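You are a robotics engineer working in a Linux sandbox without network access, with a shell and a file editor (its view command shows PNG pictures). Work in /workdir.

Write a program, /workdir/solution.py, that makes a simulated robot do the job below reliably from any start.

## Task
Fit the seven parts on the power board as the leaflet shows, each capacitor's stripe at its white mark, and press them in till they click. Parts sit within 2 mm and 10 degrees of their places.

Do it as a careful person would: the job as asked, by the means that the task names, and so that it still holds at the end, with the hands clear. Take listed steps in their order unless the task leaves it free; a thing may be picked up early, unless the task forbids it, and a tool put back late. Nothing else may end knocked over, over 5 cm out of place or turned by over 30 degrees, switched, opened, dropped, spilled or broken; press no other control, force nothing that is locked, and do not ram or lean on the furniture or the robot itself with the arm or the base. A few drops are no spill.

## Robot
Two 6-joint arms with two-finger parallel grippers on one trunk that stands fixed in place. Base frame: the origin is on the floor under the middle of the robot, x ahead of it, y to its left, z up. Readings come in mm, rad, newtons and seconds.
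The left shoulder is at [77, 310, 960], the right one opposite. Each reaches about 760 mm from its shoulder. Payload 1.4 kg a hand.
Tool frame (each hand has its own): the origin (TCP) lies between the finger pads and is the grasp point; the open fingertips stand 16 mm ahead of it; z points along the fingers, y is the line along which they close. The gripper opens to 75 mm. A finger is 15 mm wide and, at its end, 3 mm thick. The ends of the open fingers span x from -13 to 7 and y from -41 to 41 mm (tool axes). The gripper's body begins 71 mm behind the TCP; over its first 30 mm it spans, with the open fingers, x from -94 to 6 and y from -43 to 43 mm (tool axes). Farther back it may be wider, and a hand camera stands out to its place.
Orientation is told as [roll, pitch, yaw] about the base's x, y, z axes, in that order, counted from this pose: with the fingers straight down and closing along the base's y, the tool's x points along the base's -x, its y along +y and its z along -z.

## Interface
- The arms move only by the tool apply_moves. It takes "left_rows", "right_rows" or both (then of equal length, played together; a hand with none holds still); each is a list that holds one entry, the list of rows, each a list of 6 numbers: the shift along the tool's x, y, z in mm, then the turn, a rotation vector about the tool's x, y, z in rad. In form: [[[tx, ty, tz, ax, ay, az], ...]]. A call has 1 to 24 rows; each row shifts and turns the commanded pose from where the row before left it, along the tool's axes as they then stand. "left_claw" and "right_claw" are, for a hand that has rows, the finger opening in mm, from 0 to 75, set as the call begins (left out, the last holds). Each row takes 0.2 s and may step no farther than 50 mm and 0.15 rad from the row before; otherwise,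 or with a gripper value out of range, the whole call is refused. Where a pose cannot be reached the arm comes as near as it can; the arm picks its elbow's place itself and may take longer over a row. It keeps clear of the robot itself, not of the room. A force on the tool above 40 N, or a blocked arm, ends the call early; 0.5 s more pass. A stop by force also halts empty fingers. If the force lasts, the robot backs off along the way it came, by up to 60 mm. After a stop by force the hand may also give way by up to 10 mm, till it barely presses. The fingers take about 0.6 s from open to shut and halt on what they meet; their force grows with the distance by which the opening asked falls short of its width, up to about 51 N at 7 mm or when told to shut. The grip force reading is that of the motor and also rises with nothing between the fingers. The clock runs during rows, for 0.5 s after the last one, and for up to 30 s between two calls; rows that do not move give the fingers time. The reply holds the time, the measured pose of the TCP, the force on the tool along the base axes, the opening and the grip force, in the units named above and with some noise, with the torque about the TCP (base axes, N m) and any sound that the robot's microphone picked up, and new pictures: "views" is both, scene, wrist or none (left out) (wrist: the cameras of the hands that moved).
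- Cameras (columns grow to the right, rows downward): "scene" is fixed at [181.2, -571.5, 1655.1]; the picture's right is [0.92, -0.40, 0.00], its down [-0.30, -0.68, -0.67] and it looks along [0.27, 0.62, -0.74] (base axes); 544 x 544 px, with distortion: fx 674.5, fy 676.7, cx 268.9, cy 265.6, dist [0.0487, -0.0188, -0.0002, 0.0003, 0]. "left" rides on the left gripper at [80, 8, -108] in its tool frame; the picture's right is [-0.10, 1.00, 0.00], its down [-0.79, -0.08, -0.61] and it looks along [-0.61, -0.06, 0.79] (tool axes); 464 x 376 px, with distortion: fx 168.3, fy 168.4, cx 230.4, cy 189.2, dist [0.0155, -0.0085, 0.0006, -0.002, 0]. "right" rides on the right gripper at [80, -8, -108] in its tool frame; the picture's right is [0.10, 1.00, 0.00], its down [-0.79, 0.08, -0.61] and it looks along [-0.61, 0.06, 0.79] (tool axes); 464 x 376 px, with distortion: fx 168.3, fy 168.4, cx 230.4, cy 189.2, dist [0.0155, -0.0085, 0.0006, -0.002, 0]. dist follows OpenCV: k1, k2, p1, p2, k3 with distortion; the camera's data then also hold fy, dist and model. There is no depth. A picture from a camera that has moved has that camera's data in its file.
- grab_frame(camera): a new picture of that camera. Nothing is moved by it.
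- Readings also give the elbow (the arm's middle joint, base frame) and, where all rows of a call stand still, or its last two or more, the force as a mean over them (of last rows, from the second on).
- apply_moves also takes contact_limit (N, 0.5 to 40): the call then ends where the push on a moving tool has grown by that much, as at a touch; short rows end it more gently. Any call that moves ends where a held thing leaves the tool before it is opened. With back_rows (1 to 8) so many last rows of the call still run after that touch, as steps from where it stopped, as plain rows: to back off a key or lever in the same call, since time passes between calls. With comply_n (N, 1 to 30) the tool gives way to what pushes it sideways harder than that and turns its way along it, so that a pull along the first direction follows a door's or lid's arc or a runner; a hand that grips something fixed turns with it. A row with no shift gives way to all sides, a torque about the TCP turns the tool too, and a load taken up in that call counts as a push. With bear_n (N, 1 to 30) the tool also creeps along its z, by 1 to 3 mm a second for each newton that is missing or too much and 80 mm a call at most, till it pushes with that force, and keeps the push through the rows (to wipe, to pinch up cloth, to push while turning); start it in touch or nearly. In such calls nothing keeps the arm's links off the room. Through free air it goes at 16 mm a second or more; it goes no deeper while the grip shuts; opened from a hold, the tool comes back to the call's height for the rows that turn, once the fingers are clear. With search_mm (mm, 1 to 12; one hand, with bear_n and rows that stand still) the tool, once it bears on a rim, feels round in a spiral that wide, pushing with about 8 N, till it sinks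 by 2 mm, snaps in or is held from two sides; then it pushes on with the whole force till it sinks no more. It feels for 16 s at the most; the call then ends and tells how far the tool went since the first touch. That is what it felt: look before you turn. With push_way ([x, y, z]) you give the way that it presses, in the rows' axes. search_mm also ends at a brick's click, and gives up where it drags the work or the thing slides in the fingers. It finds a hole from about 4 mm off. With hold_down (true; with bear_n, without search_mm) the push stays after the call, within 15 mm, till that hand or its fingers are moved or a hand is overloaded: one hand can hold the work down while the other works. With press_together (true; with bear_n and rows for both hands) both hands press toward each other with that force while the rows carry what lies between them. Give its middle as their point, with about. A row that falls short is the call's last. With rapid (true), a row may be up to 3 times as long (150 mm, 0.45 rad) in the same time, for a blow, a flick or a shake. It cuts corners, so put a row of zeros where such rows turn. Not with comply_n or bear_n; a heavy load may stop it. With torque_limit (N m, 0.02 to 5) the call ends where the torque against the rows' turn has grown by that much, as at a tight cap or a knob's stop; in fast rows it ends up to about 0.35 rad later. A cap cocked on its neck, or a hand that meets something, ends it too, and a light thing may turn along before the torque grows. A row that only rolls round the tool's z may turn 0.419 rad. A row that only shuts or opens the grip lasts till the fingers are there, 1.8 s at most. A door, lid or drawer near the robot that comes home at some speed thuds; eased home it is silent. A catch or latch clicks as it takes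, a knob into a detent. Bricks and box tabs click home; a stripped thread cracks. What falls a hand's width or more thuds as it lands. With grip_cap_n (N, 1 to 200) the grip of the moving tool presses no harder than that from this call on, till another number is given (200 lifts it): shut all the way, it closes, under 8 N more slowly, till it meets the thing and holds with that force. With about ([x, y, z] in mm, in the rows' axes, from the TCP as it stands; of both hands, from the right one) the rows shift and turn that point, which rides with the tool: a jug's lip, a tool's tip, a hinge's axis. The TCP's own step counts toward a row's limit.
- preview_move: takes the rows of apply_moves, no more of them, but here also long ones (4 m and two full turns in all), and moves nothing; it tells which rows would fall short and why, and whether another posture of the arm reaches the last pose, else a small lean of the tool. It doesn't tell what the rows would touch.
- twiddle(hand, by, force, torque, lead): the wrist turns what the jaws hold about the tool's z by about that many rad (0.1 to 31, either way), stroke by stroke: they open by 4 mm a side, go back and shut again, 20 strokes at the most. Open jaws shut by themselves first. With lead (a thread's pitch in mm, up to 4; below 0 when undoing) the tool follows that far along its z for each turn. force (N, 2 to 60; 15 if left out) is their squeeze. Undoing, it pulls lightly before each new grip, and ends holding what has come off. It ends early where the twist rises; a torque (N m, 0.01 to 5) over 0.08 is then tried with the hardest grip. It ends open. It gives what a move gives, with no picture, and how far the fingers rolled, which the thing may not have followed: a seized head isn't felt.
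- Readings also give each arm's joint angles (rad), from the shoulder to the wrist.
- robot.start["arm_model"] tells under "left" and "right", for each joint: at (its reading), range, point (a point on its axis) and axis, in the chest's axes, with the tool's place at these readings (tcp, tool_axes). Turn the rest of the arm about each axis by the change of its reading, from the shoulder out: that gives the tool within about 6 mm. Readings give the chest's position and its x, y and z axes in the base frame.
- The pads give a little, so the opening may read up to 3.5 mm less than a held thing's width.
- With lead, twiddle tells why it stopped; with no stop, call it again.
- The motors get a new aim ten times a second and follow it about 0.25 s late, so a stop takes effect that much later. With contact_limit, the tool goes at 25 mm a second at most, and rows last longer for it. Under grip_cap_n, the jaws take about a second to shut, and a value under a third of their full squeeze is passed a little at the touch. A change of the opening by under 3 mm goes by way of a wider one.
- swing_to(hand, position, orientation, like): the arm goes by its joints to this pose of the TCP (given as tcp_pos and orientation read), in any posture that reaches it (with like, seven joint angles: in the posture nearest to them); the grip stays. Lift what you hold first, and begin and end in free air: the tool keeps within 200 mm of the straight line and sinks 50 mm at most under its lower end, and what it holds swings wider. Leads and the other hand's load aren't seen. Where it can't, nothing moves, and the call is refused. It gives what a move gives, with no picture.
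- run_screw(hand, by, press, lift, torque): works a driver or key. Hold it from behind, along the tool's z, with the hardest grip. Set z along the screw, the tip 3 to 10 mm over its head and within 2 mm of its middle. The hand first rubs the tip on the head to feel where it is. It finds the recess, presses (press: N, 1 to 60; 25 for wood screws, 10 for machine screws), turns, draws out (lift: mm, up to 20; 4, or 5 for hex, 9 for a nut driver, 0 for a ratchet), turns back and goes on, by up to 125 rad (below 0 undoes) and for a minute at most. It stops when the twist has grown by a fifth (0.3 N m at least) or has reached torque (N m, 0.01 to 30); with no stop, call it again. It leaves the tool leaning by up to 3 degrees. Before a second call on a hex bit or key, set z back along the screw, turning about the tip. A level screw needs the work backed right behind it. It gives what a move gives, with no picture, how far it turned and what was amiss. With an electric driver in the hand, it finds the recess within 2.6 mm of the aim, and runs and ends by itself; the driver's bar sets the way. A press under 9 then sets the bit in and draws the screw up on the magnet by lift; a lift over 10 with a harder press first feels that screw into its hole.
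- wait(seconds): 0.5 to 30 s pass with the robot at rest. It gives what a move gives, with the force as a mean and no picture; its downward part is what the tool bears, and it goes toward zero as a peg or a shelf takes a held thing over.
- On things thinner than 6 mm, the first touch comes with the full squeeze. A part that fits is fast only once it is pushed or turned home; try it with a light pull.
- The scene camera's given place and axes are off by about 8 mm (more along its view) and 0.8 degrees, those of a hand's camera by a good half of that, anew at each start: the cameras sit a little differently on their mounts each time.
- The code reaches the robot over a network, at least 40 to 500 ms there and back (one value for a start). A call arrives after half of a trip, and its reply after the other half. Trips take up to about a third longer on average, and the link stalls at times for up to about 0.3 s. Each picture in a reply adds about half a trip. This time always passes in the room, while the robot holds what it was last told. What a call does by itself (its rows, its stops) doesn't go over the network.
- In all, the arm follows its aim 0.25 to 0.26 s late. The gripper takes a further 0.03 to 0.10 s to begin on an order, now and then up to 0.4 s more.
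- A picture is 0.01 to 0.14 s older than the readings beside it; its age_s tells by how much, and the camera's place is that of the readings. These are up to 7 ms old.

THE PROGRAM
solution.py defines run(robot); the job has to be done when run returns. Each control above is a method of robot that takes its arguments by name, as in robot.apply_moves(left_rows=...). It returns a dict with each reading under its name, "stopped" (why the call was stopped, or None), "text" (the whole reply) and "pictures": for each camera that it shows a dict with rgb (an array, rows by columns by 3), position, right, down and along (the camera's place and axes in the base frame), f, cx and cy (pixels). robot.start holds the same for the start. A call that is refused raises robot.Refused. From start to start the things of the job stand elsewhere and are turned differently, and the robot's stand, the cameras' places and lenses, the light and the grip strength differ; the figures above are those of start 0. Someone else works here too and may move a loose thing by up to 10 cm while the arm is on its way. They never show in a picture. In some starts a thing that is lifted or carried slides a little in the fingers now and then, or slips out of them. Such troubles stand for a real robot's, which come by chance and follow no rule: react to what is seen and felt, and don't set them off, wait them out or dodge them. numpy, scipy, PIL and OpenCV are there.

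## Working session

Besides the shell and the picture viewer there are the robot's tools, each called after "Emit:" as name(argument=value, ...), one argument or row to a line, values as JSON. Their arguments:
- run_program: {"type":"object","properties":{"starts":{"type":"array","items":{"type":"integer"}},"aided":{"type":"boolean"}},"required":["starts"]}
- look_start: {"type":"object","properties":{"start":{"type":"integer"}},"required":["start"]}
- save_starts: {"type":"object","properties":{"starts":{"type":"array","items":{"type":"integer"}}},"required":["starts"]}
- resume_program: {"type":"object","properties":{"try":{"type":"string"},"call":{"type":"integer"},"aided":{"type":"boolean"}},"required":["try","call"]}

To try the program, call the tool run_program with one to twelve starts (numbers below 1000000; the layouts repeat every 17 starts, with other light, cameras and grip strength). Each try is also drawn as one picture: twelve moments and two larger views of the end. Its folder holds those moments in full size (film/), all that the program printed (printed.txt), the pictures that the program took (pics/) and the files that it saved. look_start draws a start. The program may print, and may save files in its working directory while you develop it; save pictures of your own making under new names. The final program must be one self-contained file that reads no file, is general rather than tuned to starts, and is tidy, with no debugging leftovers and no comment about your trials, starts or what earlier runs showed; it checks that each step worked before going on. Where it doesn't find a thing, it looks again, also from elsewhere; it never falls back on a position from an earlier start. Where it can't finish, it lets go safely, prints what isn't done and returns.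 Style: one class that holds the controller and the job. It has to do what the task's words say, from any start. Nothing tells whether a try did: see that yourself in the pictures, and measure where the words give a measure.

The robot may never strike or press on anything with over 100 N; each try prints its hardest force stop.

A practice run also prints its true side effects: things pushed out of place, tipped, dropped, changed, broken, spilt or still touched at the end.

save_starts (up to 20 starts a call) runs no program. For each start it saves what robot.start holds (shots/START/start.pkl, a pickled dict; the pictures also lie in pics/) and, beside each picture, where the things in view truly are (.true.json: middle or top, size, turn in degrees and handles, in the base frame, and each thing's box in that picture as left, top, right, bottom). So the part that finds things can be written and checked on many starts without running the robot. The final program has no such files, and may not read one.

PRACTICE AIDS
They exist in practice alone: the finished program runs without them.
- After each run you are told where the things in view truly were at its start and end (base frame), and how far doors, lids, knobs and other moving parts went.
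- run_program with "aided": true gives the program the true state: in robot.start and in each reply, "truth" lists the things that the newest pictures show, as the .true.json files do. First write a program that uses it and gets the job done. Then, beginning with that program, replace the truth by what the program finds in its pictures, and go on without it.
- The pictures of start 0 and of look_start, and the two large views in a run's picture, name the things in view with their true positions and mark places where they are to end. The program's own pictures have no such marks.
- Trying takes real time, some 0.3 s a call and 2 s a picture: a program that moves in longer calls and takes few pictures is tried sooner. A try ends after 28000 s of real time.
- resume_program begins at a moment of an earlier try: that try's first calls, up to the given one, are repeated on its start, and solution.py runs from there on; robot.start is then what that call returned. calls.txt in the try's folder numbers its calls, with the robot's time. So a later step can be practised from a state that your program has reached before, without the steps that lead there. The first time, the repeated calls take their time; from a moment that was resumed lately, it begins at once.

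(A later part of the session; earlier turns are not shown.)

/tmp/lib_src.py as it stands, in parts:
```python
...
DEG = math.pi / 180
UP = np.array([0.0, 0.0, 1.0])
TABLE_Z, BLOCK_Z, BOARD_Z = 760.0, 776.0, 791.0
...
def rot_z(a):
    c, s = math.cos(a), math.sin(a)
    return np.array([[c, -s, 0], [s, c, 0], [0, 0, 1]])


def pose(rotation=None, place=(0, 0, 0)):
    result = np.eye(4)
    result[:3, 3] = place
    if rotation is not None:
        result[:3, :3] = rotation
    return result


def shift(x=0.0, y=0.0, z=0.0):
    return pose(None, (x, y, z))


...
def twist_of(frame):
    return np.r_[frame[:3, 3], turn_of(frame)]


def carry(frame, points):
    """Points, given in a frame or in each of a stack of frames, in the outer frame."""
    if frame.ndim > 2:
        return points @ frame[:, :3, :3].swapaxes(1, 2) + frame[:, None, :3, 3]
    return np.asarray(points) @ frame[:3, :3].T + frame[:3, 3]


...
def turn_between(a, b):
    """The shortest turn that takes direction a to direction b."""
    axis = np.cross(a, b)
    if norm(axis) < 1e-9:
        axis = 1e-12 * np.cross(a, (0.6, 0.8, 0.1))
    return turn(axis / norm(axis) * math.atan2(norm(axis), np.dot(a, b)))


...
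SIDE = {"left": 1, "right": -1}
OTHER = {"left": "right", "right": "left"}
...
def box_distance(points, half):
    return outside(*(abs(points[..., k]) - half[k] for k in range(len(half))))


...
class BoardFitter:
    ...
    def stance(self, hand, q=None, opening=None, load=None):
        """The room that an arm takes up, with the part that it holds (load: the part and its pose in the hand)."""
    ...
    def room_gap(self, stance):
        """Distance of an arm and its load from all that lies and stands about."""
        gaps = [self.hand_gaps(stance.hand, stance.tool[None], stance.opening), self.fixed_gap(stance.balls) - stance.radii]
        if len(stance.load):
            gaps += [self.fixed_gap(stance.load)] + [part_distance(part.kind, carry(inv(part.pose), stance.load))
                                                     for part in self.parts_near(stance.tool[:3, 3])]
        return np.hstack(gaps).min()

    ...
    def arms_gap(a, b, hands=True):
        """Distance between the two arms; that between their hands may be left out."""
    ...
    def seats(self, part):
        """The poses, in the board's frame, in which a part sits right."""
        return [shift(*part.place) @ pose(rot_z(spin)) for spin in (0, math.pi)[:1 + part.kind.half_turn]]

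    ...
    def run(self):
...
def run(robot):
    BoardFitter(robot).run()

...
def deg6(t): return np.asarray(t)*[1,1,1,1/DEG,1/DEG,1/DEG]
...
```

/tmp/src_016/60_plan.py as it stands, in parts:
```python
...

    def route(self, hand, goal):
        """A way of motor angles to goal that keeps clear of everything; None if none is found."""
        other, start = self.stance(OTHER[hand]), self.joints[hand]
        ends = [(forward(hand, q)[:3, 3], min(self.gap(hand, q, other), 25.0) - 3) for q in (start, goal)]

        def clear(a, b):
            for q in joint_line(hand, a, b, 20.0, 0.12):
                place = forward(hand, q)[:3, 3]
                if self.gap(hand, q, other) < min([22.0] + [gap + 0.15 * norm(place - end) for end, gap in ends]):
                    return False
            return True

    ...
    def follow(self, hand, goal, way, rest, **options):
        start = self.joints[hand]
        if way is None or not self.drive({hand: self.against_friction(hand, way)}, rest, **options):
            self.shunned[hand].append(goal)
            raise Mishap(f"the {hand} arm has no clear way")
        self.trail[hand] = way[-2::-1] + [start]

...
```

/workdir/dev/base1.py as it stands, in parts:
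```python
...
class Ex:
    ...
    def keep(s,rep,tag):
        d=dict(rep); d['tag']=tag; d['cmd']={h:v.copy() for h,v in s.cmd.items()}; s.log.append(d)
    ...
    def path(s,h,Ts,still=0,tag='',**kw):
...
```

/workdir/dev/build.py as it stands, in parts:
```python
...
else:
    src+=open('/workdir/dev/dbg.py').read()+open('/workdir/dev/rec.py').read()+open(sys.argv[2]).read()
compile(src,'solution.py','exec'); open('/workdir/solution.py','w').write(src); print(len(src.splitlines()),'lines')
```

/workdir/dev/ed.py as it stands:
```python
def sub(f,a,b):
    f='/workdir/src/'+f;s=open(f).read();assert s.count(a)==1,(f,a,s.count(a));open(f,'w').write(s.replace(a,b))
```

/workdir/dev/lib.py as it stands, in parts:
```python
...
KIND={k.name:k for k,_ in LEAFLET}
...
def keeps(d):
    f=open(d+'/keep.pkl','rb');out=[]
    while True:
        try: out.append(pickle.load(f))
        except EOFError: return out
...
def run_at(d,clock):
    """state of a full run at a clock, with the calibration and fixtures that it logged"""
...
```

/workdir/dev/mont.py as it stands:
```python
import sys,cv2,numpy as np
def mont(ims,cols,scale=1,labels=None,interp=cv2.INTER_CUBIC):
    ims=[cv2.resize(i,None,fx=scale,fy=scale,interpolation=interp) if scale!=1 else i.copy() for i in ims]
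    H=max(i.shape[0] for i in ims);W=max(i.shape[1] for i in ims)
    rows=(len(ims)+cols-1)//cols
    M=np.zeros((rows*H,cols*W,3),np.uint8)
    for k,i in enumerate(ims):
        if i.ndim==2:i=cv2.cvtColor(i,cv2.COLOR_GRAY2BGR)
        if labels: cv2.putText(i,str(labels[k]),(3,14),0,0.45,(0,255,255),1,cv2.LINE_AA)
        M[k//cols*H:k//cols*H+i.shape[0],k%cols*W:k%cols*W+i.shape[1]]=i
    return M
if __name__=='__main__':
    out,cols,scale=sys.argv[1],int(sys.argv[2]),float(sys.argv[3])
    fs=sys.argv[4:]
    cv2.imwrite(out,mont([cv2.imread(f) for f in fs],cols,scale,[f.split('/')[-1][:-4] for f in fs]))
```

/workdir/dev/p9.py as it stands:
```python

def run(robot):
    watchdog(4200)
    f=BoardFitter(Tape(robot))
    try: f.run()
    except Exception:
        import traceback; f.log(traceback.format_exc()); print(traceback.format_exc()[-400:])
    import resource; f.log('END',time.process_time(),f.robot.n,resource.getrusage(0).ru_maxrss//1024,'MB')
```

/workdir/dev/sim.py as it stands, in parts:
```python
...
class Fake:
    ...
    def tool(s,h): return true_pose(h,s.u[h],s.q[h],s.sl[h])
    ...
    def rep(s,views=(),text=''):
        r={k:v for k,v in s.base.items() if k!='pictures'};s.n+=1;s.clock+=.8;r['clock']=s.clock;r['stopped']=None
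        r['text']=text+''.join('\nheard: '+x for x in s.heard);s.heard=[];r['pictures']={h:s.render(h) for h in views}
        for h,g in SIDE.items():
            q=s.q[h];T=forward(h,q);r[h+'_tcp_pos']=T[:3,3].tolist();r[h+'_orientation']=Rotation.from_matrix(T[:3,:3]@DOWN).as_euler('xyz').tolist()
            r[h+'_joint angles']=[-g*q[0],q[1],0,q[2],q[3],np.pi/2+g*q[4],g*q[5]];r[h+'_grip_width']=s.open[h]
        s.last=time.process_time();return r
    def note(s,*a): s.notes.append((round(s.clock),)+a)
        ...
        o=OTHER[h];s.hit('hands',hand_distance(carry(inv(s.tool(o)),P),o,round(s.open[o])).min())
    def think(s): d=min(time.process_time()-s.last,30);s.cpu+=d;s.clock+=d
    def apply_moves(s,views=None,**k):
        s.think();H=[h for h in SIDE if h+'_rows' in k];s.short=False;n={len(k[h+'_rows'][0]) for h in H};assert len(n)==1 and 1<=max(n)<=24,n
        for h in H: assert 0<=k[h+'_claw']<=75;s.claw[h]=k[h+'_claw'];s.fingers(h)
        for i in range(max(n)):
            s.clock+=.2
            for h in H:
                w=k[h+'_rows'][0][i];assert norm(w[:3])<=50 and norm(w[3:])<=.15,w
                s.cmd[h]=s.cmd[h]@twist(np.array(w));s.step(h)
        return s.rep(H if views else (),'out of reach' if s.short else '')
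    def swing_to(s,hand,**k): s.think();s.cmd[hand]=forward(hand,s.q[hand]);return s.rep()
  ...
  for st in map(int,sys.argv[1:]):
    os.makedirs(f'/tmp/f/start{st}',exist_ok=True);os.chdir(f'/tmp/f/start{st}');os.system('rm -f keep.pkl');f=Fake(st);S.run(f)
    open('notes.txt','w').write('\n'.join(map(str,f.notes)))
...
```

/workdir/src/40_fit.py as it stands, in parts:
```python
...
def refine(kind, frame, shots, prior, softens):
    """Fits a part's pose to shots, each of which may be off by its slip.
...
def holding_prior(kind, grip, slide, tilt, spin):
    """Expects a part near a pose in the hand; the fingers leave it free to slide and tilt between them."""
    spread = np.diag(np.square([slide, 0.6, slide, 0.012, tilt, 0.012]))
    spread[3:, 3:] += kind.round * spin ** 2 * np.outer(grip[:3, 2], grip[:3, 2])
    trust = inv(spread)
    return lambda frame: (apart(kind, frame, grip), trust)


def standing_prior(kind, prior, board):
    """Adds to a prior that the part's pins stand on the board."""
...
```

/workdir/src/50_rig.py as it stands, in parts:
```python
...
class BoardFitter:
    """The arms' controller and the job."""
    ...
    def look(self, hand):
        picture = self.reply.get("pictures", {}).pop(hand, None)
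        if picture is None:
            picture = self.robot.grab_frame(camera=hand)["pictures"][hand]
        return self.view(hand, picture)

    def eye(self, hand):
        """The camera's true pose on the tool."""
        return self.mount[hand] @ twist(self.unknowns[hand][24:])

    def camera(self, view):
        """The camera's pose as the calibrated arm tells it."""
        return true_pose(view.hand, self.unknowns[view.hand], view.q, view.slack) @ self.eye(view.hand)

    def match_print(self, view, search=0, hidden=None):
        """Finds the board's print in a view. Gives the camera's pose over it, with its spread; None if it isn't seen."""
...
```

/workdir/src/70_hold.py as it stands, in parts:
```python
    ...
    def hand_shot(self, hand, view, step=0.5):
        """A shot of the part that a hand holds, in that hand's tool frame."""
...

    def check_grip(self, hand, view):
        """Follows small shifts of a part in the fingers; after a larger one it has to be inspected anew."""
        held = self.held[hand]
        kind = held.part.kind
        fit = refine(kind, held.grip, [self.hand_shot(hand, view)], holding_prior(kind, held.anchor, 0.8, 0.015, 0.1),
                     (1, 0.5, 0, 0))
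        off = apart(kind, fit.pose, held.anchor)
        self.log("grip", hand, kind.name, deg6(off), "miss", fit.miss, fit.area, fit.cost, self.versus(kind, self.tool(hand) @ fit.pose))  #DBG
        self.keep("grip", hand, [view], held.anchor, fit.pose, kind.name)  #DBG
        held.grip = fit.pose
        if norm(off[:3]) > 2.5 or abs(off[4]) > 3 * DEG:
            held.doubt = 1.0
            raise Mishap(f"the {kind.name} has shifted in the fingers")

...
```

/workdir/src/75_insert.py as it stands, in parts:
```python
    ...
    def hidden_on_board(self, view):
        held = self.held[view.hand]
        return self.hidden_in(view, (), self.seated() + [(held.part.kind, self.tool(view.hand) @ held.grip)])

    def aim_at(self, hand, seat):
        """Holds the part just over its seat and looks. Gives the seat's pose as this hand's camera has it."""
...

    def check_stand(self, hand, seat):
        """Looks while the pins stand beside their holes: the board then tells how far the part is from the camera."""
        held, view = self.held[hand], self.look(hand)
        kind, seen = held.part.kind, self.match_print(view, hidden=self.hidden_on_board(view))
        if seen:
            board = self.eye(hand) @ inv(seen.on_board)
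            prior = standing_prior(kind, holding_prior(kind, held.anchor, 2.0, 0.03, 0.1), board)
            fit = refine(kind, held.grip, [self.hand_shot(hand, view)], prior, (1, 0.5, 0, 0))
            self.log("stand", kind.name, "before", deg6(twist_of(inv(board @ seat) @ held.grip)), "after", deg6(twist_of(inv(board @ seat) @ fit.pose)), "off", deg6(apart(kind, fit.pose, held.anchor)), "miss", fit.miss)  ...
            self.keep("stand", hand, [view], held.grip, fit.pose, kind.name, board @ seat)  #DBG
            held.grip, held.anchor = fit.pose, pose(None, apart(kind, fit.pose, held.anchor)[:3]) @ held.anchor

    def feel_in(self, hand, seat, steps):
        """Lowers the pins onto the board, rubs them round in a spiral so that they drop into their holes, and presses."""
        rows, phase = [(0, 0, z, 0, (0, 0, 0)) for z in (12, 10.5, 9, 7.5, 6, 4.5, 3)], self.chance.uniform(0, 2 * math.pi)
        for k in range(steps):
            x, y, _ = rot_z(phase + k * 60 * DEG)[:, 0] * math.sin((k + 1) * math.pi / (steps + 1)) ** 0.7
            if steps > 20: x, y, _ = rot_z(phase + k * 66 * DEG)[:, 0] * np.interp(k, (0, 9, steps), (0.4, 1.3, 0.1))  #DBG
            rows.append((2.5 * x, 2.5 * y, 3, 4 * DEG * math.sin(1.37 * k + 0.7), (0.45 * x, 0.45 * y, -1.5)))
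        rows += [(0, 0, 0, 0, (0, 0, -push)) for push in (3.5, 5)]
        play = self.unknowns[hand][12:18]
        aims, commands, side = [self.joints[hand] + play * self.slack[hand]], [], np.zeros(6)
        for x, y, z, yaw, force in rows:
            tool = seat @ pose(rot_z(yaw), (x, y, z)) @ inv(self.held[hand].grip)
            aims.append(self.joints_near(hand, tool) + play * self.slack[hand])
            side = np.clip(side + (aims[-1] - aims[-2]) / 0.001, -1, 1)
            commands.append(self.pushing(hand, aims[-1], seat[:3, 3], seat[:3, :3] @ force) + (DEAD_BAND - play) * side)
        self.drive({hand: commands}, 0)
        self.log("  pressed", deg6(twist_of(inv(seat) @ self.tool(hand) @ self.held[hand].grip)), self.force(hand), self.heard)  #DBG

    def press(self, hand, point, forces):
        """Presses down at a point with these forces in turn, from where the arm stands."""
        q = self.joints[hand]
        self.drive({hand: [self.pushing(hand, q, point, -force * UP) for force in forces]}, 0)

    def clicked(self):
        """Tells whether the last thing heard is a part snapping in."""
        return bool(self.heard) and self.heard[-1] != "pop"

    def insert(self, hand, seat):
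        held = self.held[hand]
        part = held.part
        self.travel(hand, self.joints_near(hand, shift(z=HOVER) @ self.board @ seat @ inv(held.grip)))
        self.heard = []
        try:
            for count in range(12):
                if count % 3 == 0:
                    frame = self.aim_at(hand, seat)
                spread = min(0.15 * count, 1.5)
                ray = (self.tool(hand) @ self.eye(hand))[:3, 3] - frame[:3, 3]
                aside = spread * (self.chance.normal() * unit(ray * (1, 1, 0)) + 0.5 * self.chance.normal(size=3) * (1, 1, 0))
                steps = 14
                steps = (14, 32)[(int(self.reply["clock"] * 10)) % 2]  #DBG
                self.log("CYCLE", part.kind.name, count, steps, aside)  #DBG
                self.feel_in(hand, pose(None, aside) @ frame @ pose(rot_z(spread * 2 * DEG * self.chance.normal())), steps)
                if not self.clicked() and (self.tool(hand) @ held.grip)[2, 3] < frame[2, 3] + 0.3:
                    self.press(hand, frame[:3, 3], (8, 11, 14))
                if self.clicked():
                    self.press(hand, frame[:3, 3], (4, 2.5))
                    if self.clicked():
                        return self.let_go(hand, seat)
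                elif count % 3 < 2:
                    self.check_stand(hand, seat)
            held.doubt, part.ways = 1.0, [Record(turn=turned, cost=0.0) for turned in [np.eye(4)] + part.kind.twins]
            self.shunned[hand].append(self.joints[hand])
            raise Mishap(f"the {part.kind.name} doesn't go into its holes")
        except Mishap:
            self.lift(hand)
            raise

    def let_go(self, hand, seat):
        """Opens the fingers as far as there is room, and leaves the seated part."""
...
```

```bash
cd /workdir; cat > /tmp/e1.py <<'E'
import sys,re; sys.path.insert(0,'/workdir/dev')
from ed import sub
s=open('/workdir/src/75_insert.py').read()
a=s.index('    def check_stand');b=s.index('    def feel_in')
s=s[:a]+'''    def check_stand(self, hand, aim):
        """Looks while the pins stand beside their holes. Gives by how much the arm missed its aim on the board."""
        held, view = self.held[hand], self.look(hand)
        seen = self.match_print(view, hidden=self.hidden_on_board(view))
        board = self.eye(hand) @ inv(seen.on_board) if seen else None
        miss = (inv(board @ aim) @ held.grip)[:3, 3] * (1, 1, 0) if seen else np.zeros(3)
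        before = held.grip  #DBG
        self.check_grip(hand, view, board)
        if seen: self.log("stand", held.part.kind.name, "before", deg6(twist_of(inv(board @ aim) @ before)), "after", deg6(twist_of(inv(board @ aim) @ held.grip)))  #DBG
        if seen: self.keep("stand", hand, [view], before, held.grip, held.part.kind.name, board @ aim)  #DBG
        return miss

'''+s[b:]
a=s.index('        try:\n            for count in range(12)');b=s.index('            held.doubt, part.ways = 1.0')
s=s[:a]+'''        try:
            frame, lag = self.aim_at(hand, seat), np.zeros(3)
            for count in range(9):
                x, y, spin = max(count - 1, 0) * self.chance.normal(0, (0.2, 0.2, 0.5 * DEG))
                aside = pose(rot_z(spin), (x, y, 0))
                steps = 14
                steps = (14, 32)[(int(self.reply["clock"] * 10)) % 2]  #DBG
                self.log("CYCLE", part.kind.name, count, steps, aside[:3, 3], lag)  #DBG
                self.feel_in(hand, frame @ aside @ pose(None, -lag), steps)
                if not self.clicked() and (self.tool(hand) @ held.grip)[2, 3] < frame[2, 3] + 0.3:
                    self.press(hand, frame[:3, 3], (8, 11, 14))
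                if self.clicked():
                    self.press(hand, frame[:3, 3], (4, 2.5))
                    if self.clicked():
                        return self.let_go(hand, seat)
                lag = np.clip(lag + 0.5 * self.check_stand(hand, seat @ aside), -3, 3)
'''+s[b:]
open('/workdir/src/75_insert.py','w').write(s)
sub('70_hold.py','''    def check_grip(self, hand, view):
        """Follows small shifts of a part in the fingers; after a larger one it has to be inspected anew."""
        held = self.held[hand]
        kind = held.part.kind
        fit = refine(kind, held.grip, [self.hand_shot(hand, view)], holding_prior(kind, held.anchor, 0.8, 0.015, 0.1),
                     (1, 0.5, 0, 0))
''','''    def check_grip(self, hand, view, board=None):
        """Follows small shifts of a part in the fingers; after a larger one it has to be inspected anew.

        If its pins stand on the board, given in the tool's frame, that tells how far it is from the camera."""
        held, loose = self.held[hand], 1 if board is None else 2
        kind = held.part.kind
        prior = holding_prior(kind, held.anchor, 0.8 * loose, 0.015 * loose, 0.1)
        fit = refine(kind, held.grip, [self.hand_shot(hand, view)],
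                     prior if board is None else standing_prior(kind, prior, board), (1, 0.5, 0, 0))
''')
sub('70_hold.py','if norm(off[:3]) > 2.5 or abs(off[4]) > 3 * DEG:','if norm(off[:3]) > 2.5 * loose or abs(off[4]) > 3 * DEG * loose:')
E
python3 /tmp/e1.py; python3 dev/build.py dev dev/p9.py; sed -n 1,60p dev/sim.py
```

```text
2697 lines
"""a kinematic stand-in for the robot, with pictures"""
import sys,os,pickle,json,glob,time; sys.path.insert(0,'/workdir')
from solution import *
import solution as S
COL=dict(table=(.1,.42,.47),board=(.25,.5,.3),holder=(.22,.22,.24),paper=(.78,.77,.72),wall=(.5,.55,.62),hand=(.15,.15,.16))
class Fake:
    class Refused(Exception): pass
    def __init__(s,st,slips=()):
        L=st%17;s.r=np.random.default_rng(st);s.base=pickle.load(open(f'/workdir/shots/{L}/start.pkl','rb'))
        parts,fx,s.board,_=pickle.load(open(f'/tmp/fit{L}.pkl','rb'));s.fx=fx
        K={k.name:k for k,_ in LEAFLET};s.parts=[Record(kind=K[n],pose=p.copy(),by={},snapped=False) for n,p,*_ in parts]
        s.u={h:USUAL+SPREAD*s.r.normal(size=30)*np.r_[[.7]*6,[.3]*12,[.7]*12] for h in SIDE}
        s.cmd={h:pose(Rotation.from_euler('xyz',s.base[h+'_orientation']).as_matrix()@DOWN,s.base[h+'_tcp_pos']) for h in SIDE}
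        s.mount={h:inv(s.cmd[h])@camera_pose(s.base['pictures'][h]) for h in SIDE}
        s.q={h:inverse(h,s.cmd[h]) for h in SIDE};s.sl={h:np.zeros(6) for h in SIDE};s.open={h:75. for h in SIDE};s.claw=dict(s.open)
        s.lens={h:make_lens(s.base['pictures'][h]) for h in SIDE};s.clock=0;s.n=s.pics=0;s.heard=[];s.notes=[];s.cpu=0;s.last=time.process_time();s.worst={}
        s.start=s.rep(list(SIDE))
    def exact(s): return [(p.kind,p.pose) for p in s.parts]
    def tool(s,h): return true_pose(h,s.u[h],s.q[h],s.sl[h])
    def render(s,h):
        s.pics+=1;lens=s.lens[h];cam=s.tool(h)@s.mount[h]@twist(s.u[h][24:]);rays=lens.rays
        img=np.empty(rays.shape[:2]+(3,),np.float32);img[:]=COL['wall'];x,y,D=on_plane(rays,cam,TABLE_Z)
        t=(x>170)&(x<900)&(abs(y)<600)&(D<2000);D=np.where(t,D,np.inf);img[t]=COL['table']
        def put(solids,fr,col):
            d,l=cast(solids,rays,inv(fr)@cam);m=d<D;D[m]=d[m];img[m]=np.outer(np.array([.6,.7,1])[l[m]%FACES],col)
        for n,b in s.fx.items():
            if n=='leaflet': put([slab('',(-72,-70),(-210,210),(-150,140))],b.pose,np.array(COL['paper'])/.6)
            else: put([slab('',*np.c_[-b.half,b.half-(0,0,.3*(n=='holder'))])],b.pose,MATERIALS['pink'][0] if 'block' in n else COL['holder'])
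        u,v,d=on_plane(fine_rays(lens,(0,0,*lens.size),2),inv(s.board)@cam)
        pr=cv2.resize(cv2.remap(PRINT,(u+70)*8-.5,(v+50)*8-.5,cv2.INTER_LINEAR),lens.size,interpolation=cv2.INTER_AREA)
        u,v,d=on_plane(rays,inv(s.board)@cam);m=(abs(u)<67)&(abs(v)<43)&(d<D)&(d>0);D[m]=d[m];img[m]=COL['board']+pr[m][:,None]*(np.array([.85,.85,.85])-COL['board'])
        for g in SIDE:
            loc=inv(s.tool(g))@cam;d=finger_depth(rays,loc,s.open[g],0)
            d=np.minimum(d,cast([slab('',*np.c_[m_-h_,m_+h_]) for m_,h_ in list(zip(*hand_boxes(g,s.open[g])))[:2 if g==h else 4]],rays,loc)[0]);m=(d<D)&(d>0);D[m]=d[m];img[m]=COL['hand']
        for p in sorted(s.parts,key=lambda p:-norm(p.pose[:3,3]-cam[:3,3])):
            px=project(lens,cam,carry(p.pose,p.kind.points))
            if px.min()<-900: continue
            l,t=np.maximum(px.min(0).astype(int)-2,0);r,b=np.minimum(px.max(0).astype(int)+3,lens.size)
            if r-l<2 or b-t<2: continue
            d,lab=cast(p.kind.solids,fine_rays(lens,(l,t,r,b),3),inv(p.pose)@cam);up=lambda a:np.repeat(np.repeat(a,3,0),3,1)
            m=d<up(D[t:b,l:r]);big=up(img[t:b,l:r]);cols=np.array([c for c,_,_ in MATERIALS.values()])[p.kind.materials]*(.8+.12*(np.arange(len(p.kind.materials))%3))[:,None]
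            big[m]=cols[lab[m]];img[t:b,l:r]=cv2.resize(big,(r-l,b-t),interpolation=cv2.INTER_AREA)
        img=blur(img,.75)+s.r.normal(0,.008,img.shape);nom=forward(h,s.q[h])@s.mount[h]
        return dict(s.base['pictures'][h],rgb=np.clip(img*255,0,255).astype(np.uint8),position=nom[:3,3],right=nom[:3,0],down=nom[:3,1],along=nom[:3,2])
    def rep(s,views=(),text=''):
        r={k:v for k,v in s.base.items() if k!='pictures'};s.n+=1;s.clock+=.8;r['clock']=s.clock;r['stopped']=None
        r['text']=text+''.join('\nheard: '+x for x in s.heard);s.heard=[];r['pictures']={h:s.render(h) for h in views}
        for h,g in SIDE.items():
            q=s.q[h];T=forward(h,q);r[h+'_tcp_pos']=T[:3,3].tolist();r[h+'_orientation']=Rotation.from_matrix(T[:3,:3]@DOWN).as_euler('xyz').tolist()
            r[h+'_joint angles']=[-g*q[0],q[1],0,q[2],q[3],np.pi/2+g*q[4],g*q[5]];r[h+'_grip_width']=s.open[h]
        s.last=time.process_time();return r
    def note(s,*a): s.notes.append((round(s.clock),)+a)
    def hit(s,what,gap):
        if gap<-.5 and gap<s.worst.get((what,s.clock//15),0)-.7: s.worst[what,s.clock//15]=gap;s.note('HIT',what,round(gap,1))
    def fingers(s,h):
        T=s.tool(h);held=[p for p in s.parts if h in p.by]
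        if held:
            p=held[0]
            if s.claw[h]>s.open[h]+1:
                del p.by[h];s.open[h]=s.claw[h]
```

```bash
cd /workdir; sed -n 60,84p dev/sim.py
```

```text
                del p.by[h];s.open[h]=s.claw[h]
                if not p.by and not p.snapped:
                    lean,hs=resting(p.kind,p.pose);c=carry(p.pose,p.kind.middle);s.note('DROP',p.kind.name,round(c[2]-hs[0]),np.rint(c).tolist())
                    p.pose=nudged(p.kind,p.pose,np.r_[0,0,hs[0]-c[2],-lean])
            return
        for p in s.parts:
            G=inv(T)@p.pose
            if norm(carry(G,p.kind.middle))<45 and not p.snapped:
                if p.kind.round:
                    w=G[1,:3];a=math.atan2(w[1],w[0]);G0=G@pose(rot_z(a))
                else: a=0;G0=G
                g=grasp_of(p.kind,G0)
                if g['area']>4 and s.claw[h]<g['width'] and abs(carry(G0,g['centre'])[1])<s.open[h]/2 and s.open[h]>g['width']:
                    C=centred(p.kind,G0)@pose(rot_z(-a));s.note('grip',h,p.kind.name,np.round(deg6(apart(p.kind,C,G)),1).tolist(),round(float(g['area'])))
                    p.by[h]=C;s.open[h]=float(g['width'])-.9;return
        s.open[h]=s.claw[h]
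    def step(s,h):
        q=solve(h,s.cmd[h])
        if leeway(q)<-.003: s.short=True;s.note('short',h,np.round(q,2).tolist());return
        m=np.clip(s.q[h],q-DEAD_BAND,q+DEAD_BAND)
        for p in s.parts:
            if h in p.by:
                loc=inv(s.board)@true_pose(h,s.u[h],m,s.sl[h])@p.by[h]
                if loc[2,3]<-3 and (abs(loc[:2,3])<(90,70)).all(): return
        s.sl[h]=np.clip(s.sl[h]+(m-s.q[h])/PLAY,-1,1);s.q[h]=m;T=s.tool(h)
```

```bash
cd /workdir; python3 - <<'E'
s=open('dev/sim.py').read()
s=s.replace("        s.start=s.rep(list(SIDE))\n","        s.start=s.rep(list(SIDE));s.slips=dict(slips)\n")
s=s.replace("        return s.rep(H if views else (),","""        s.trouble()
        return s.rep(H if views else (),""")
s=s.replace("    def think(s):","""    def trouble(s):
        for p in s.parts:
            if len(p.by)==1 and not p.snapped:
                h=next(iter(p.by));how=s.slips.get(p.kind.name[:4]);c=carry(p.pose,p.kind.middle);loc=carry(inv(s.board),c)
                if how and c[2]>815 and (how=='any' or (abs(loc[:2])<(70,45)).all()):
                    del s.slips[p.kind.name[:4]];del p.by[h];s.open[h]=0.
                    for _ in range(200):
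                        way=p.kind.rests[s.r.integers(1,len(p.kind.rests))];R=rot_z(s.r.uniform(0,7))@turn_between(way,UP)
                        at=c*(1,1,0)+s.r.normal(0,25,3)*(1,1,0);loc=carry(inv(s.board),at);floor=TABLE_Z
                        d=box_distance(loc[:2],np.array([84,59]));db=min(box_distance(carry(b.back,at)[:2],b.half[:2]) for n,b in s.fx.items() if 'block' in n)
                        if -22<d<22 or -15<db<22 or any(norm((o.pose[:3,3]-at)[:2])<o.kind.radius+p.kind.radius for o in s.parts if o is not p): continue
                        floor=BOARD_Z if d<0 else BLOCK_Z if db<0 else TABLE_Z
                        p.pose=pose(R,at-R@p.kind.middle*(1,1,0)+(floor-(p.kind.points@R[2]).min())*UP);break
                    s.note('SLIP',p.kind.name,np.rint(at).tolist(),floor)
    def think(s):""")
s=s.replace("f=Fake(st);","f=Fake(st,[x.split(':') for x in os.environ.get('SLIPS','').split()]);")
open('dev/sim.py','w').write(s)
E
export OMP_NUM_THREADS=1
(SLIPS="ring:board tran:board" timeout 560 python3 dev/sim.py 16 > /tmp/s1.txt 2>&1) &
SLIPS="barr:board smal:any heat:board" timeout 560 python3 dev/sim.py 33 > /tmp/s2.txt 2>&1; wait; cat /tmp/s1.txt /tmp/s2.txt
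```

```text
Setback: the ring choke slipped out of the left hand.
Setback: the left arm has no clear way.
Setback: the left arm has no clear way.
Setback: the left arm has no clear way.
Setback: the left arm has no clear way.
Setback: the left arm has no clear way.
Setback: the left arm has no clear way.
Setback: the left arm has no clear way.
Setback: the left arm has no clear way.
Setback: the left arm has no clear way.
Setback: the left arm has no clear way.
Not fitted: ring choke, small capacitor, small capacitor, transformer, heat sink, large capacitor.
16 87 calls 49 pics clock 393 cpu 104 snapped 1 [(289, 'SLIP', 'ring choke', [489.0, -11.0, 0.0], 791.0)]
Setback: the barrel jack slipped out of the right hand.
Setback: the barrel jack has shifted in the fingers.
Setback: the ring choke has shifted in the fingers.
Setback: the ring choke has shifted in the fingers.
Setback: the ring choke has shifted in the fingers.
Setback: the small capacitor slipped out of the right hand.
Setback: the heat sink slipped out of the left hand.
All seven parts have clicked in.
33 287 calls 114 pics clock 1045 cpu 184 snapped 7 [(223, 'SLIP', 'barrel jack', [529.0, -48.0, 0.0], 791.0), (320, 'HIT', 'right holder', np.float64(-0.7)), (320, 'HIT', 'right holder', np.float64(-1.8)), (323, 'HIT', 'right table', np.float64(-4.2)), (323, 'HIT', 'right table', np.float64(-17.9)), (323, 'HIT', 'right table', np.float64(-30.3)), (332, 'HIT', 'right table', np.float64(-5.4)), (332, 'HIT', 'right table', np.float64(-19.3)), (332, 'HIT', 'right table', np.float64(-31.9)), (342, 'HIT', 'right holder', np.float64(-1.8)), (347, 'HIT', 'right table', np.float64(-23.4)), (372, 'HIT', 'right holder', np.float64(-1.7))]
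```

```bash
cd /workdir; sed -n '/===== ring/,$p' /tmp/f/start16/out.txt | cut -c1-230 | head -30; echo; sed -n '/===== barrel/,/===== ring/p' /tmp/f/start33/out.txt | cut -c1-250 | head -70; cat /tmp/f/start33/notes.txt | cut -c1-120| grep -v HIT
```

```text
253 ===== ring choke 85.30
253 PICK ring choke left 2.89 seat 10.00 113.59 [ 0.05 -0.48 -0.87]
258 confirm ring choke [ 0.11 -1.65 -0.3   0.1   0.08 -0.27] miss 0.08 0.05 613 -4188.89 [0] [ 2.03 -5.39  0.25  0.21 -0.1  -0.55]
260   approach left [-0.37 -0.24  0.18  0.08 -0.15  0.07] [ 0.  0. -0. -0.  3. -0.] [-0.6 -0.3  0. ]
260 confirm ring choke [ 0.02 -0.92 -0.5  -0.02 -0.01  0.21] miss 0.07 0.05 757 -5893.63 [0] [ 2.04 -6.31 -0.25  0.19 -0.11 -0.34]
263   approach left [ 0.02 -0.22  0.07  0.04 -0.01 -0.02] [ 0.  0. -0.  0. -1. -0.] [-0.6 -0.3  0. ]
265 closing left 9.10 10
266 closed left 9.10 10 0.10 [-0.6 -0.3  0. ]
285 inspect ring choke [ 0.85  0.36 -0.92 -0.12 -0.05  0.49] sd [0.35 0.15 0.55 0.4  0.55 0.43] miss 0.03 1877 [-3288, -1507] [0] [ 1.41 -0.58  0.12] [-0.68 -3.85  0.82  0.1  -0.04 -0.24]
285 PLAN ring choke left 1.52 seat 119.31613613753191
290 !!! the ring choke slipped out of the left hand
330 spot [488. -18. 799.] [('ring choke', -4875, np.float64(0.03), 3465), ('ring choke', -3798, np.float64(0.27), 3216), ('ring choke', -2522, np.float64(0.47), 3453)]
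330 NAMED ring choke [ 0.39 -3.46  0.71 -0.03  0.12 -0.59] [0]
330 PICK ring choke right 8.01 pass 21.40 24.64 [-0.1   0.33 -0.94]
345 confirm ring choke [-0.2   0.39 -0.35  0.01 -0.17  0.23] miss 0.03 0.03 905 -4922.97 [0] [ 0.19 -3.06  0.37 -0.02 -0.05 -0.37]
347   approach right [-0.33  0.14  0.14 -0.06 -0.12 -0.07] [-0. -0.  0. -0. -2.  0.] [ 0.6 -0.2  0.3]
347 confirm ring choke [-0.01  0.25 -0.11 -0.18  0.05 -0.21] miss 0.03 0.04 1104 -6263.41 [0] [ 0.18 -2.81  0.26 -0.2  -0.   -0.57]
351   approach right [ 0.07  0.1   0.03 -0.02  0.02  0.01] [-0.  0. -0.  0.  2.  0.] [ 0.6 -0.2  0.3]
352 closing right 20.50 21.40
354 closed right 20.50 21.40 0.00 [ 0.6 -0.2  0.3]
372 !!! the left arm has no clear way
372 !!! the left arm has no clear way
372 !!! the left arm has no clear way
372 !!! the left arm has no clear way
372 !!! the left arm has no clear way
372 !!! the left arm has no clear way
372 !!! the left arm has no clear way
372 !!! the left arm has no clear way
372 !!! the left arm has no clear way
372 !!! the left arm has no clear way

162 ===== barrel jack 75.83
162 PICK barrel jack right 3.31 seat 13.00 54.38 [-0.02 -0.01 -1.  ]
195 confirm barrel jack [-0.26  0.41 -0.61  0.23 -0.69  0.03] miss 0.07 0.02 527 -3399.36 [0] [ 0.95  1.58  0.36 -0.06 -0.51 -0.07]
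198   approach right [ 0.2   0.2  -0.03 -0.03  0.07  0.09] [ 0. -0.  0. -0.  1.  2.] [ 0.6 -0.2  0.3]
198 confirm barrel jack [ 0.   -0.    0.05 -0.17  0.15  0.13] miss 0.06 0.02 618 -4249.77 [0] [ 0.95  1.58  0.4  -0.22 -0.36  0.06]
200   approach right [ 0.11  0.1   0.08 -0.02 -0.06 -0.03] [ 1.  0. -0.  0. -1. -1.] [ 0.6 -0.2  0.3]
202 closing right 12.10 13.00
203 closed right 12.10 13.00 0.00 [ 0.6 -0.2  0.3]
219 inspect barrel jack [ 0.06 -0.41 -0.2  -0.09 -0.14 -0.25] sd [0.38 0.18 0.56 0.59 0.76 0.46] miss 0.02 1694 [-2308, -1922, -1466] [0] [ 0.89 -1.5  -0.05] [ 0.26  1.19  1.04 -0.26  0.23  0.08]
219 PLAN barrel jack right 1.77 seat 59.13905594918292
224 !!! the barrel jack slipped out of the right hand
256 spot [530. -46. 799.] [('barrel jack', -5164, np.float64(0.02), 4002), ('barrel jack', -4797, np.float64(0.1), 3966), ('barrel jack', -4674, np.float64(0.12), 3984), ('barrel jack', -4650, np.float64(0.13), 3988)]
256 NAMED barrel jack [ 0.58  1.37  0.65 -0.16 -0.1   0.19] [0]
256 PICK barrel jack right 10.89 seat 22.00 15.60 [-0.11  0.7  -0.71]
273 confirm barrel jack [-0.12  0.41 -0.55  0.    0.11 -0.06] miss 0.02 0.02 568 -3048.38 [0] [ 0.46  1.78  0.09 -0.16  0.01  0.13]
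275   approach right [-0.09 -0.08  0.04  0.02 -0.02  0.02] [-0. -0.  0. -0.  0.  0.] [ 0.6 -0.2  0.3]
275 confirm barrel jack [ 0.04 -0.02 -0.13 -0.18 -0.15 -0.03] miss 0.02 0.02 659 -3635.30 [0] [ 0.5   1.76 -0.04 -0.34 -0.14  0.1 ]
278   approach right [ 0.25 -0.09 -0.05  0.02  0.1   0.02] [ 0.  0. -0.  0. -1. -0.] [ 0.6 -0.2  0.3]
280 closing right 21.10 22
281 closed right 21.10 22 0.00 [ 0.6 -0.2  0.3]
304 inspect barrel jack [ 0.15 -0.35 -0.42 -0.02  0.65 -0.36] sd [0.69 0.22 0.96 0.49 1.2  0.39] miss 0.02 1550 [-2371, -1589, -1820, -1544, -1458] [0] [ 0.95  0.32 -0.22] [-0.18  1.4   1.23 -0.34  0.17  0.22]
304 PLAN barrel jack right 6.60 seat 18.34665003010314
312 sight right (np.float32(0.98083556), array([-0.36,  0.16,  0.39,  0.  ,  0.  ,  0.  ]))
312 grip right barrel jack [ 0.07 -0.08 -0.16  0.04 -0.12  0.04] miss 0.06 600 -729.33 [ 1.04  1.27  0.9   0.17  0.19 -0.01]
312 CYCLE barrel jack 0 32 [-0. -0.  0.] [0. 0. 0.]
322   pressed [ 1.68 -8.83 -3.42 -1.54 -0.49 -1.52] [ 0.6 -0.2  0.3] []
324 sight right None
324 grip right barrel jack [-1.09  0.97  1.02  0.04  0.97  0.1 ] miss 1.08 593 784.33 [ 2.82  2.05  0.19  0.12  1.21 -0.27]
324 CYCLE barrel jack 1 14 [ 0. -0.  0.] [0. 0. 0.]
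331   pressed [ 6.33 -6.31 -3.33 -1.43 -0.59 -0.61] [ 0.6 -0.2  0.3] []
333 sight right None
333 grip right barrel jack [-1.36  1.72  0.97  0.06  1.04  0.08] miss 1.20 586 845.06 [2.08 5.12 0.27 0.09 1.27 0.05]
333 CYCLE barrel jack 2 32 [-0.02  0.26  0.  ] [0. 0. 0.]
344   pressed [ 2.72 -5.62 -2.82 -1.36 -0.3   0.89] [ 0.6 -0.2  0.3] []
345 sight right None
345 grip right barrel jack [-1.53  2.13  0.84  0.13  1.01  0.12] miss 1.18 588 846.95 [ 2.11  5.62  0.43  0.06  1.23 -0.03]
348 !!! the barrel jack has shifted in the fingers
361 inspect barrel jack [ 1.45 -2.13 -0.63  0.03 -1.09 -0.15] sd [0.71 0.2  1.14 0.49 0.9  0.46] miss 0.01 1847 [-2353, -2354, -2352, -1734, -1822, -1786, -1427] [0] [ 0.05  0.76 -0.74] [-0.21  1.69  0.88 -0.18  0.09 -0.1 ]
361 PLAN barrel jack right 6.62 seat 16.852649260935213
369 sight right (np.float32(0.9809906), array([ 0.04, -0.11,  0.  , -0.  , -0.  , -0.  ]))
369 grip right barrel jack [ 0.09 -0.07 -0.22 -0.01 -0.11  0.07] miss 0.06 601 -729.88 [ 1.2   1.28  0.82  0.08  0.11 -0.09]
369 CYCLE barrel jack 0 32 [0. 0. 0.] [0. 0. 0.]
375 ~~ ['heard: snap']
379   pressed [-0.78 -3.1  -3.33 -1.24 -0.26  3.66] [ 0.6 -0.2  0.3] ['snap']
382 released 40.00 ['snap']
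384 ===== ring choke 107.81
(200, 'grip', 'right', 'barrel jack', [0.0, -0.3, 0.0, 0.3, -0.0, -0.5], 65)
(223, 'SLIP', 'barrel jack', [529.0, -48.0, 0.0], 791.0)
(278, 'grip', 'right', 'barrel jack', [0.0, -0.4, -0.0, -0.1, 0.0, -0.6], 23)
(371, 'snap', 'barrel jack', (52.4, -28))
(394, 'grip', 'left', 'ring choke', [0.0, 0.2, -0.0, 0.0, 0.0, 0.5], 101)
(528, 'snap', 'ring choke', (-43, -26))
(544, 'grip', 'right', 'small capacitor', [0.0, -0.2, 0.0, -0.2, -0.0, 0.0], 47)
(549, 'SLIP', 'small capacitor', [337.0, -291.0, 0.0], 776.0)
(583, 'grip', 'right', 'small capacitor', [-0.0, -0.2, -0.0, 0.0, -0.0, -0.6], 26)
(632, 'grip', 'left', 'small capacitor', [0.0, -0.1, 0.0, -0.2, 0.0, 0.2], 17)
(663, 'snap', 'small capacitor', (44, 29))
(683, 'grip', 'right', 'small capacitor', [0.0, -0.2, 0.0, 0.1, -0.0, -0.0], 54)
(736, 'snap', 'small capacitor', (44, 2))
(761, 'grip', 'left', 'transformer', [0.0, 0.5, 0.0, -0.0, -0.0, 0.5], 122)
(794, 'snap', 'transformer', (0, 20))
(816, 'grip', 'left', 'heat sink', [0.0, 0.5, 0.0, -0.3, 0.0, 0.7], 141)
(841, 'SLIP', 'heat sink', [500.0, -70.0, 0.0], 791.0)
(902, 'grip', 'right', 'heat sink', [-0.0, -0.2, -0.0, 0.1, -0.0, -0.5], 41)
(934, 'grip', 'left', 'heat sink', [0.0, 0.6, -0.0, 0.2, -0.0, 0.7], 35)
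(972, 'snap', 'heat sink', (3, -26.3))
(999, 'grip', 'right', 'large capacitor', [0.0, -0.4, 0.0, 0.3, 0.0, -0.2], 76)
(1027, 'snap', 'large capacitor', (-44, 20))
```

```bash
cd /workdir; cat > /tmp/t2.py <<'E'
import sys,os;sys.path.insert(0,'/workdir/dev')
from sim import *
old=S.BoardFitter.follow
def follow(self,hand,goal,way,*a,**k):
    if way is None:
        d={k:v for k,v in vars(self).items() if k not in('robot','_out')}
        pickle.dump((d,hand,goal),open('/tmp/stuck.pkl','wb'));import traceback;traceback.print_stack();os._exit(0)
    return old(self,hand,goal,way,*a,**k)
S.BoardFitter.follow=follow
os.chdir('/tmp/f/start16');S.run(Fake(16,[('ring','board')]))
E
OMP_NUM_THREADS=1 timeout 560 python3 /tmp/t2.py 2>&1 | tail -14; cat > /tmp/t3.py <<'E'
exec(open('/workdir/dev/lib.py').read())
d,hand,goal=pickle.load(open('/tmp/stuck.pkl','rb'));f=BoardFitter.__new__(BoardFitter);vars(f).update(d)
print(hand,f.joints,goal,f.fixtures.keys(),f.tool('left')[:3,3],f.tool('right')[:3,3])
for q in [f.joints[hand]]+f.trail[hand]+[goal]:
    s=f.stance(hand,q);print(q,round(f.room_gap(s)),round(f.arms_gap(s,f.stance(OTHER[hand]))),s.tool[:3,3].round())
E
OMP_NUM_THREADS=1 timeout 100 python3 /tmp/t3.py
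```

```text
  File "/workdir/solution.py", line 2615, in fit
    setbacks += not self.attempt(self.advance, part)
  File "/workdir/solution.py", line 2604, in attempt
    step(*arguments)
  File "/workdir/solution.py", line 2590, in advance
    self.inspect(hand)
  File "/workdir/solution.py", line 2303, in inspect
    views = self.show(hand, SIDES[ratings.argmin()])
  File "/workdir/solution.py", line 2292, in show
    self.park(other)
  File "/workdir/solution.py", line 1561, in park
    self.follow(hand, goal, self.route(hand, goal), 0)
  File "/tmp/t2.py", line 7, in follow
    pickle.dump((d,hand,goal),open('/tmp/stuck.pkl','wb'));import traceback;traceback.print_stack();os._exit(0)
left {'left': array([-0.62, -0.07,  2.88, -0.85, -0.71, -1.15]), 'right': array([0.66, 0.9 , 1.2 , 0.93, 1.15, 0.75])} [ 0.45 -0.24  2.1   1.04 -0.11 -0.44] dict_keys(['conveyor', 'upright', 'trays', 'holder', 'tabs', 'leaflet', 'left block', 'right block']) [281.83  48.32 884.65] [329.7   79.57 876.38]
[-0.62 -0.07  2.88 -0.85 -0.71 -1.15] 24 29 [282.  48. 885.]
[-0.54 -0.14  2.9  -0.76 -0.76 -1.09] 27 24 [282.  68. 884.]
[-0.46 -0.22  2.92 -0.67 -0.81 -1.03] 29 21 [280.  87. 884.]
[-0.38 -0.3   2.94 -0.58 -0.86 -0.98] 30 25 [276. 105. 884.]
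[-0.31 -0.37  2.96 -0.49 -0.91 -0.92] 28 37 [270. 121. 883.]
[-0.23 -0.45  2.98 -0.4  -0.96 -0.87] 24 51 [263. 135. 883.]
[-0.18 -0.44  2.92 -0.31 -0.91 -0.84] 34 47 [278. 149. 881.]
[-0.14 -0.42  2.87 -0.22 -0.85 -0.81] 44 49 [290. 164. 880.]
[-0.1  -0.41  2.81 -0.13 -0.8  -0.79] 49 51 [301. 180. 880.]
[-0.06 -0.4   2.76 -0.04 -0.75 -0.76] 54 59 [309. 197. 880.]
[-0.01 -0.38  2.7   0.05 -0.7  -0.73] 58 67 [316. 215. 881.]
[ 0.03 -0.37  2.65  0.14 -0.64 -0.71] 62 77 [320. 233. 883.]
[ 0.07 -0.36  2.59  0.23 -0.59 -0.68] 66 87 [322. 252. 885.]
[ 0.11 -0.34  2.54  0.32 -0.54 -0.65] 58 98 [321. 270. 888.]
[ 0.16 -0.33  2.48  0.41 -0.48 -0.63] 50 108 [319. 289. 892.]
[ 0.2  -0.32  2.43  0.5  -0.43 -0.6 ] 42 123 [314. 307. 898.]
[ 0.24 -0.3   2.37  0.59 -0.38 -0.57] 33 143 [308. 324. 904.]
[ 0.28 -0.29  2.32  0.68 -0.33 -0.55] 25 318 [300. 341. 911.]
[ 0.33 -0.28  2.26  0.77 -0.27 -0.52] 17 328 [290. 357. 919.]
[ 0.37 -0.26  2.21  0.86 -0.22 -0.49] 9 339 [279. 372. 928.]
[ 0.41 -0.25  2.15  0.95 -0.17 -0.47] 1 350 [266. 385. 938.]
[ 0.45 -0.24  2.1   1.04 -0.11 -0.44] -6 361 [252. 398. 949.]
[ 0.45 -0.24  2.1   1.04 -0.11 -0.44] -6 361 [252. 398. 949.]
```

```bash
cd /workdir; cat > /tmp/e1.py <<'E'
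import sys,re; sys.path.insert(0,'/workdir/dev')
from ed import sub
sub('60_plan.py','def route(self, hand, goal):','def route(self, hand, goal, margin=22.0):')
sub('60_plan.py','min([22.0] + [gap','min([margin] + [gap')
sub('60_plan.py','''        start = self.joints[hand]
        if way is None or''','''        start, way = self.joints[hand], way or self.route(hand, goal, 11.0)
        if way is None or''')
E
python3 /tmp/e1.py; python3 dev/build.py dev dev/p9.py; export OMP_NUM_THREADS=1
(SLIPS="ring:board tran:board" timeout 560 python3 dev/sim.py 16 > /tmp/s1.txt 2>&1) &
SLIPS="larg:any smal:board" timeout 560 python3 dev/sim.py 6 > /tmp/s2.txt 2>&1; wait; cat /tmp/s1.txt /tmp/s2.txt; grep -h "stand" /tmp/f/start16/out.txt /tmp/f/start6/out.txt | head
```

```text
2697 lines
Setback: the ring choke slipped out of the left hand.
Setback: the transformer slipped out of the left hand.
All seven parts have clicked in.
16 228 calls 93 pics clock 849 cpu 162 snapped 7 [(293, 'SLIP', 'ring choke', [489.0, -11.0, 0.0], 791.0), (598, 'SLIP', 'transformer', [539.0, -45.0, 0.0], 791.0)]
Setback: the small capacitor slipped out of the right hand.
Setback: the large capacitor slipped out of the right hand.
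All seven parts have clicked in.
6 263 calls 105 pics clock 934 cpu 165 snapped 7 [(437, 'SLIP', 'small capacitor', [498.0, 6.0, 0.0], 791.0), (802, 'SLIP', 'large capacitor', [499.0, -127.0, 0.0], 760.0)]
```

```bash
cd /workdir; cat > /tmp/t3.py <<'E'
exec(open('/workdir/dev/lib.py').read())
d='/workdir/runs/016_start1750';K=[k for k in keeps(d) if k[0]=='grip'][:2]
for k in K:
    f=run_at(d,k[1]+.01);f.log=print;f.keep=lambda *a:None;hand,view=k[4],k[5][0];view.lens=f.lens[hand];kind=KIND[k[8]]
    part=next(p for p in f.parts if p.kind is kind)
    f.held[hand]=Record(part=part,grip=k[6],anchor=k[6],doubt=0);f.look=lambda h:view
    old=standing_prior;standing_prior=lambda kind,prior,board:old(kind,prior,board@shift(z=12))
    print(f.check_stand(hand,f.seats(part)[0]));standing_prior=old
E
OMP_NUM_THREADS=1 timeout 200 python3 /tmp/t3.py
```

```text
sight right (np.float32(0.949867), array([-1.09,  0.93,  1.08, -0.  ,  0.01, -0.  ]))
grip right barrel jack [ 1.43 -0.29 -4.03 -0.09  0.63  0.03] miss 0.0404512844979763 518 -259.85360595037326 vs [-5.5 -5.9  2.1] yaw -90/-90 tilt 1/3
stand barrel jack before [-1.23 -1.62 12.73 -0.56 -0.24  0.27] after [ 0.08 -1.32 16.82 -0.67 -0.87  0.24]
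[-1.23 -1.62  0.  ]
sight right (np.float32(0.9585043), array([-0.48,  0.41,  1.68, -0.  ,  0.  , -0.  ]))
grip right barrel jack [ 0.97 -0.32 -3.93 -0.12  0.55  0.06] miss 0.043242715299129486 513 -274.4483902654055 vs [-6.5 -6.3  2.9] yaw -90/-90 tilt 1/3
stand barrel jack before [-0.33 -0.47 12.87 -0.1   0.06 -0.  ] after [ 0.53 -0.17 16.84 -0.22 -0.49 -0.06]
[-0.33 -0.47  0.  ]
```

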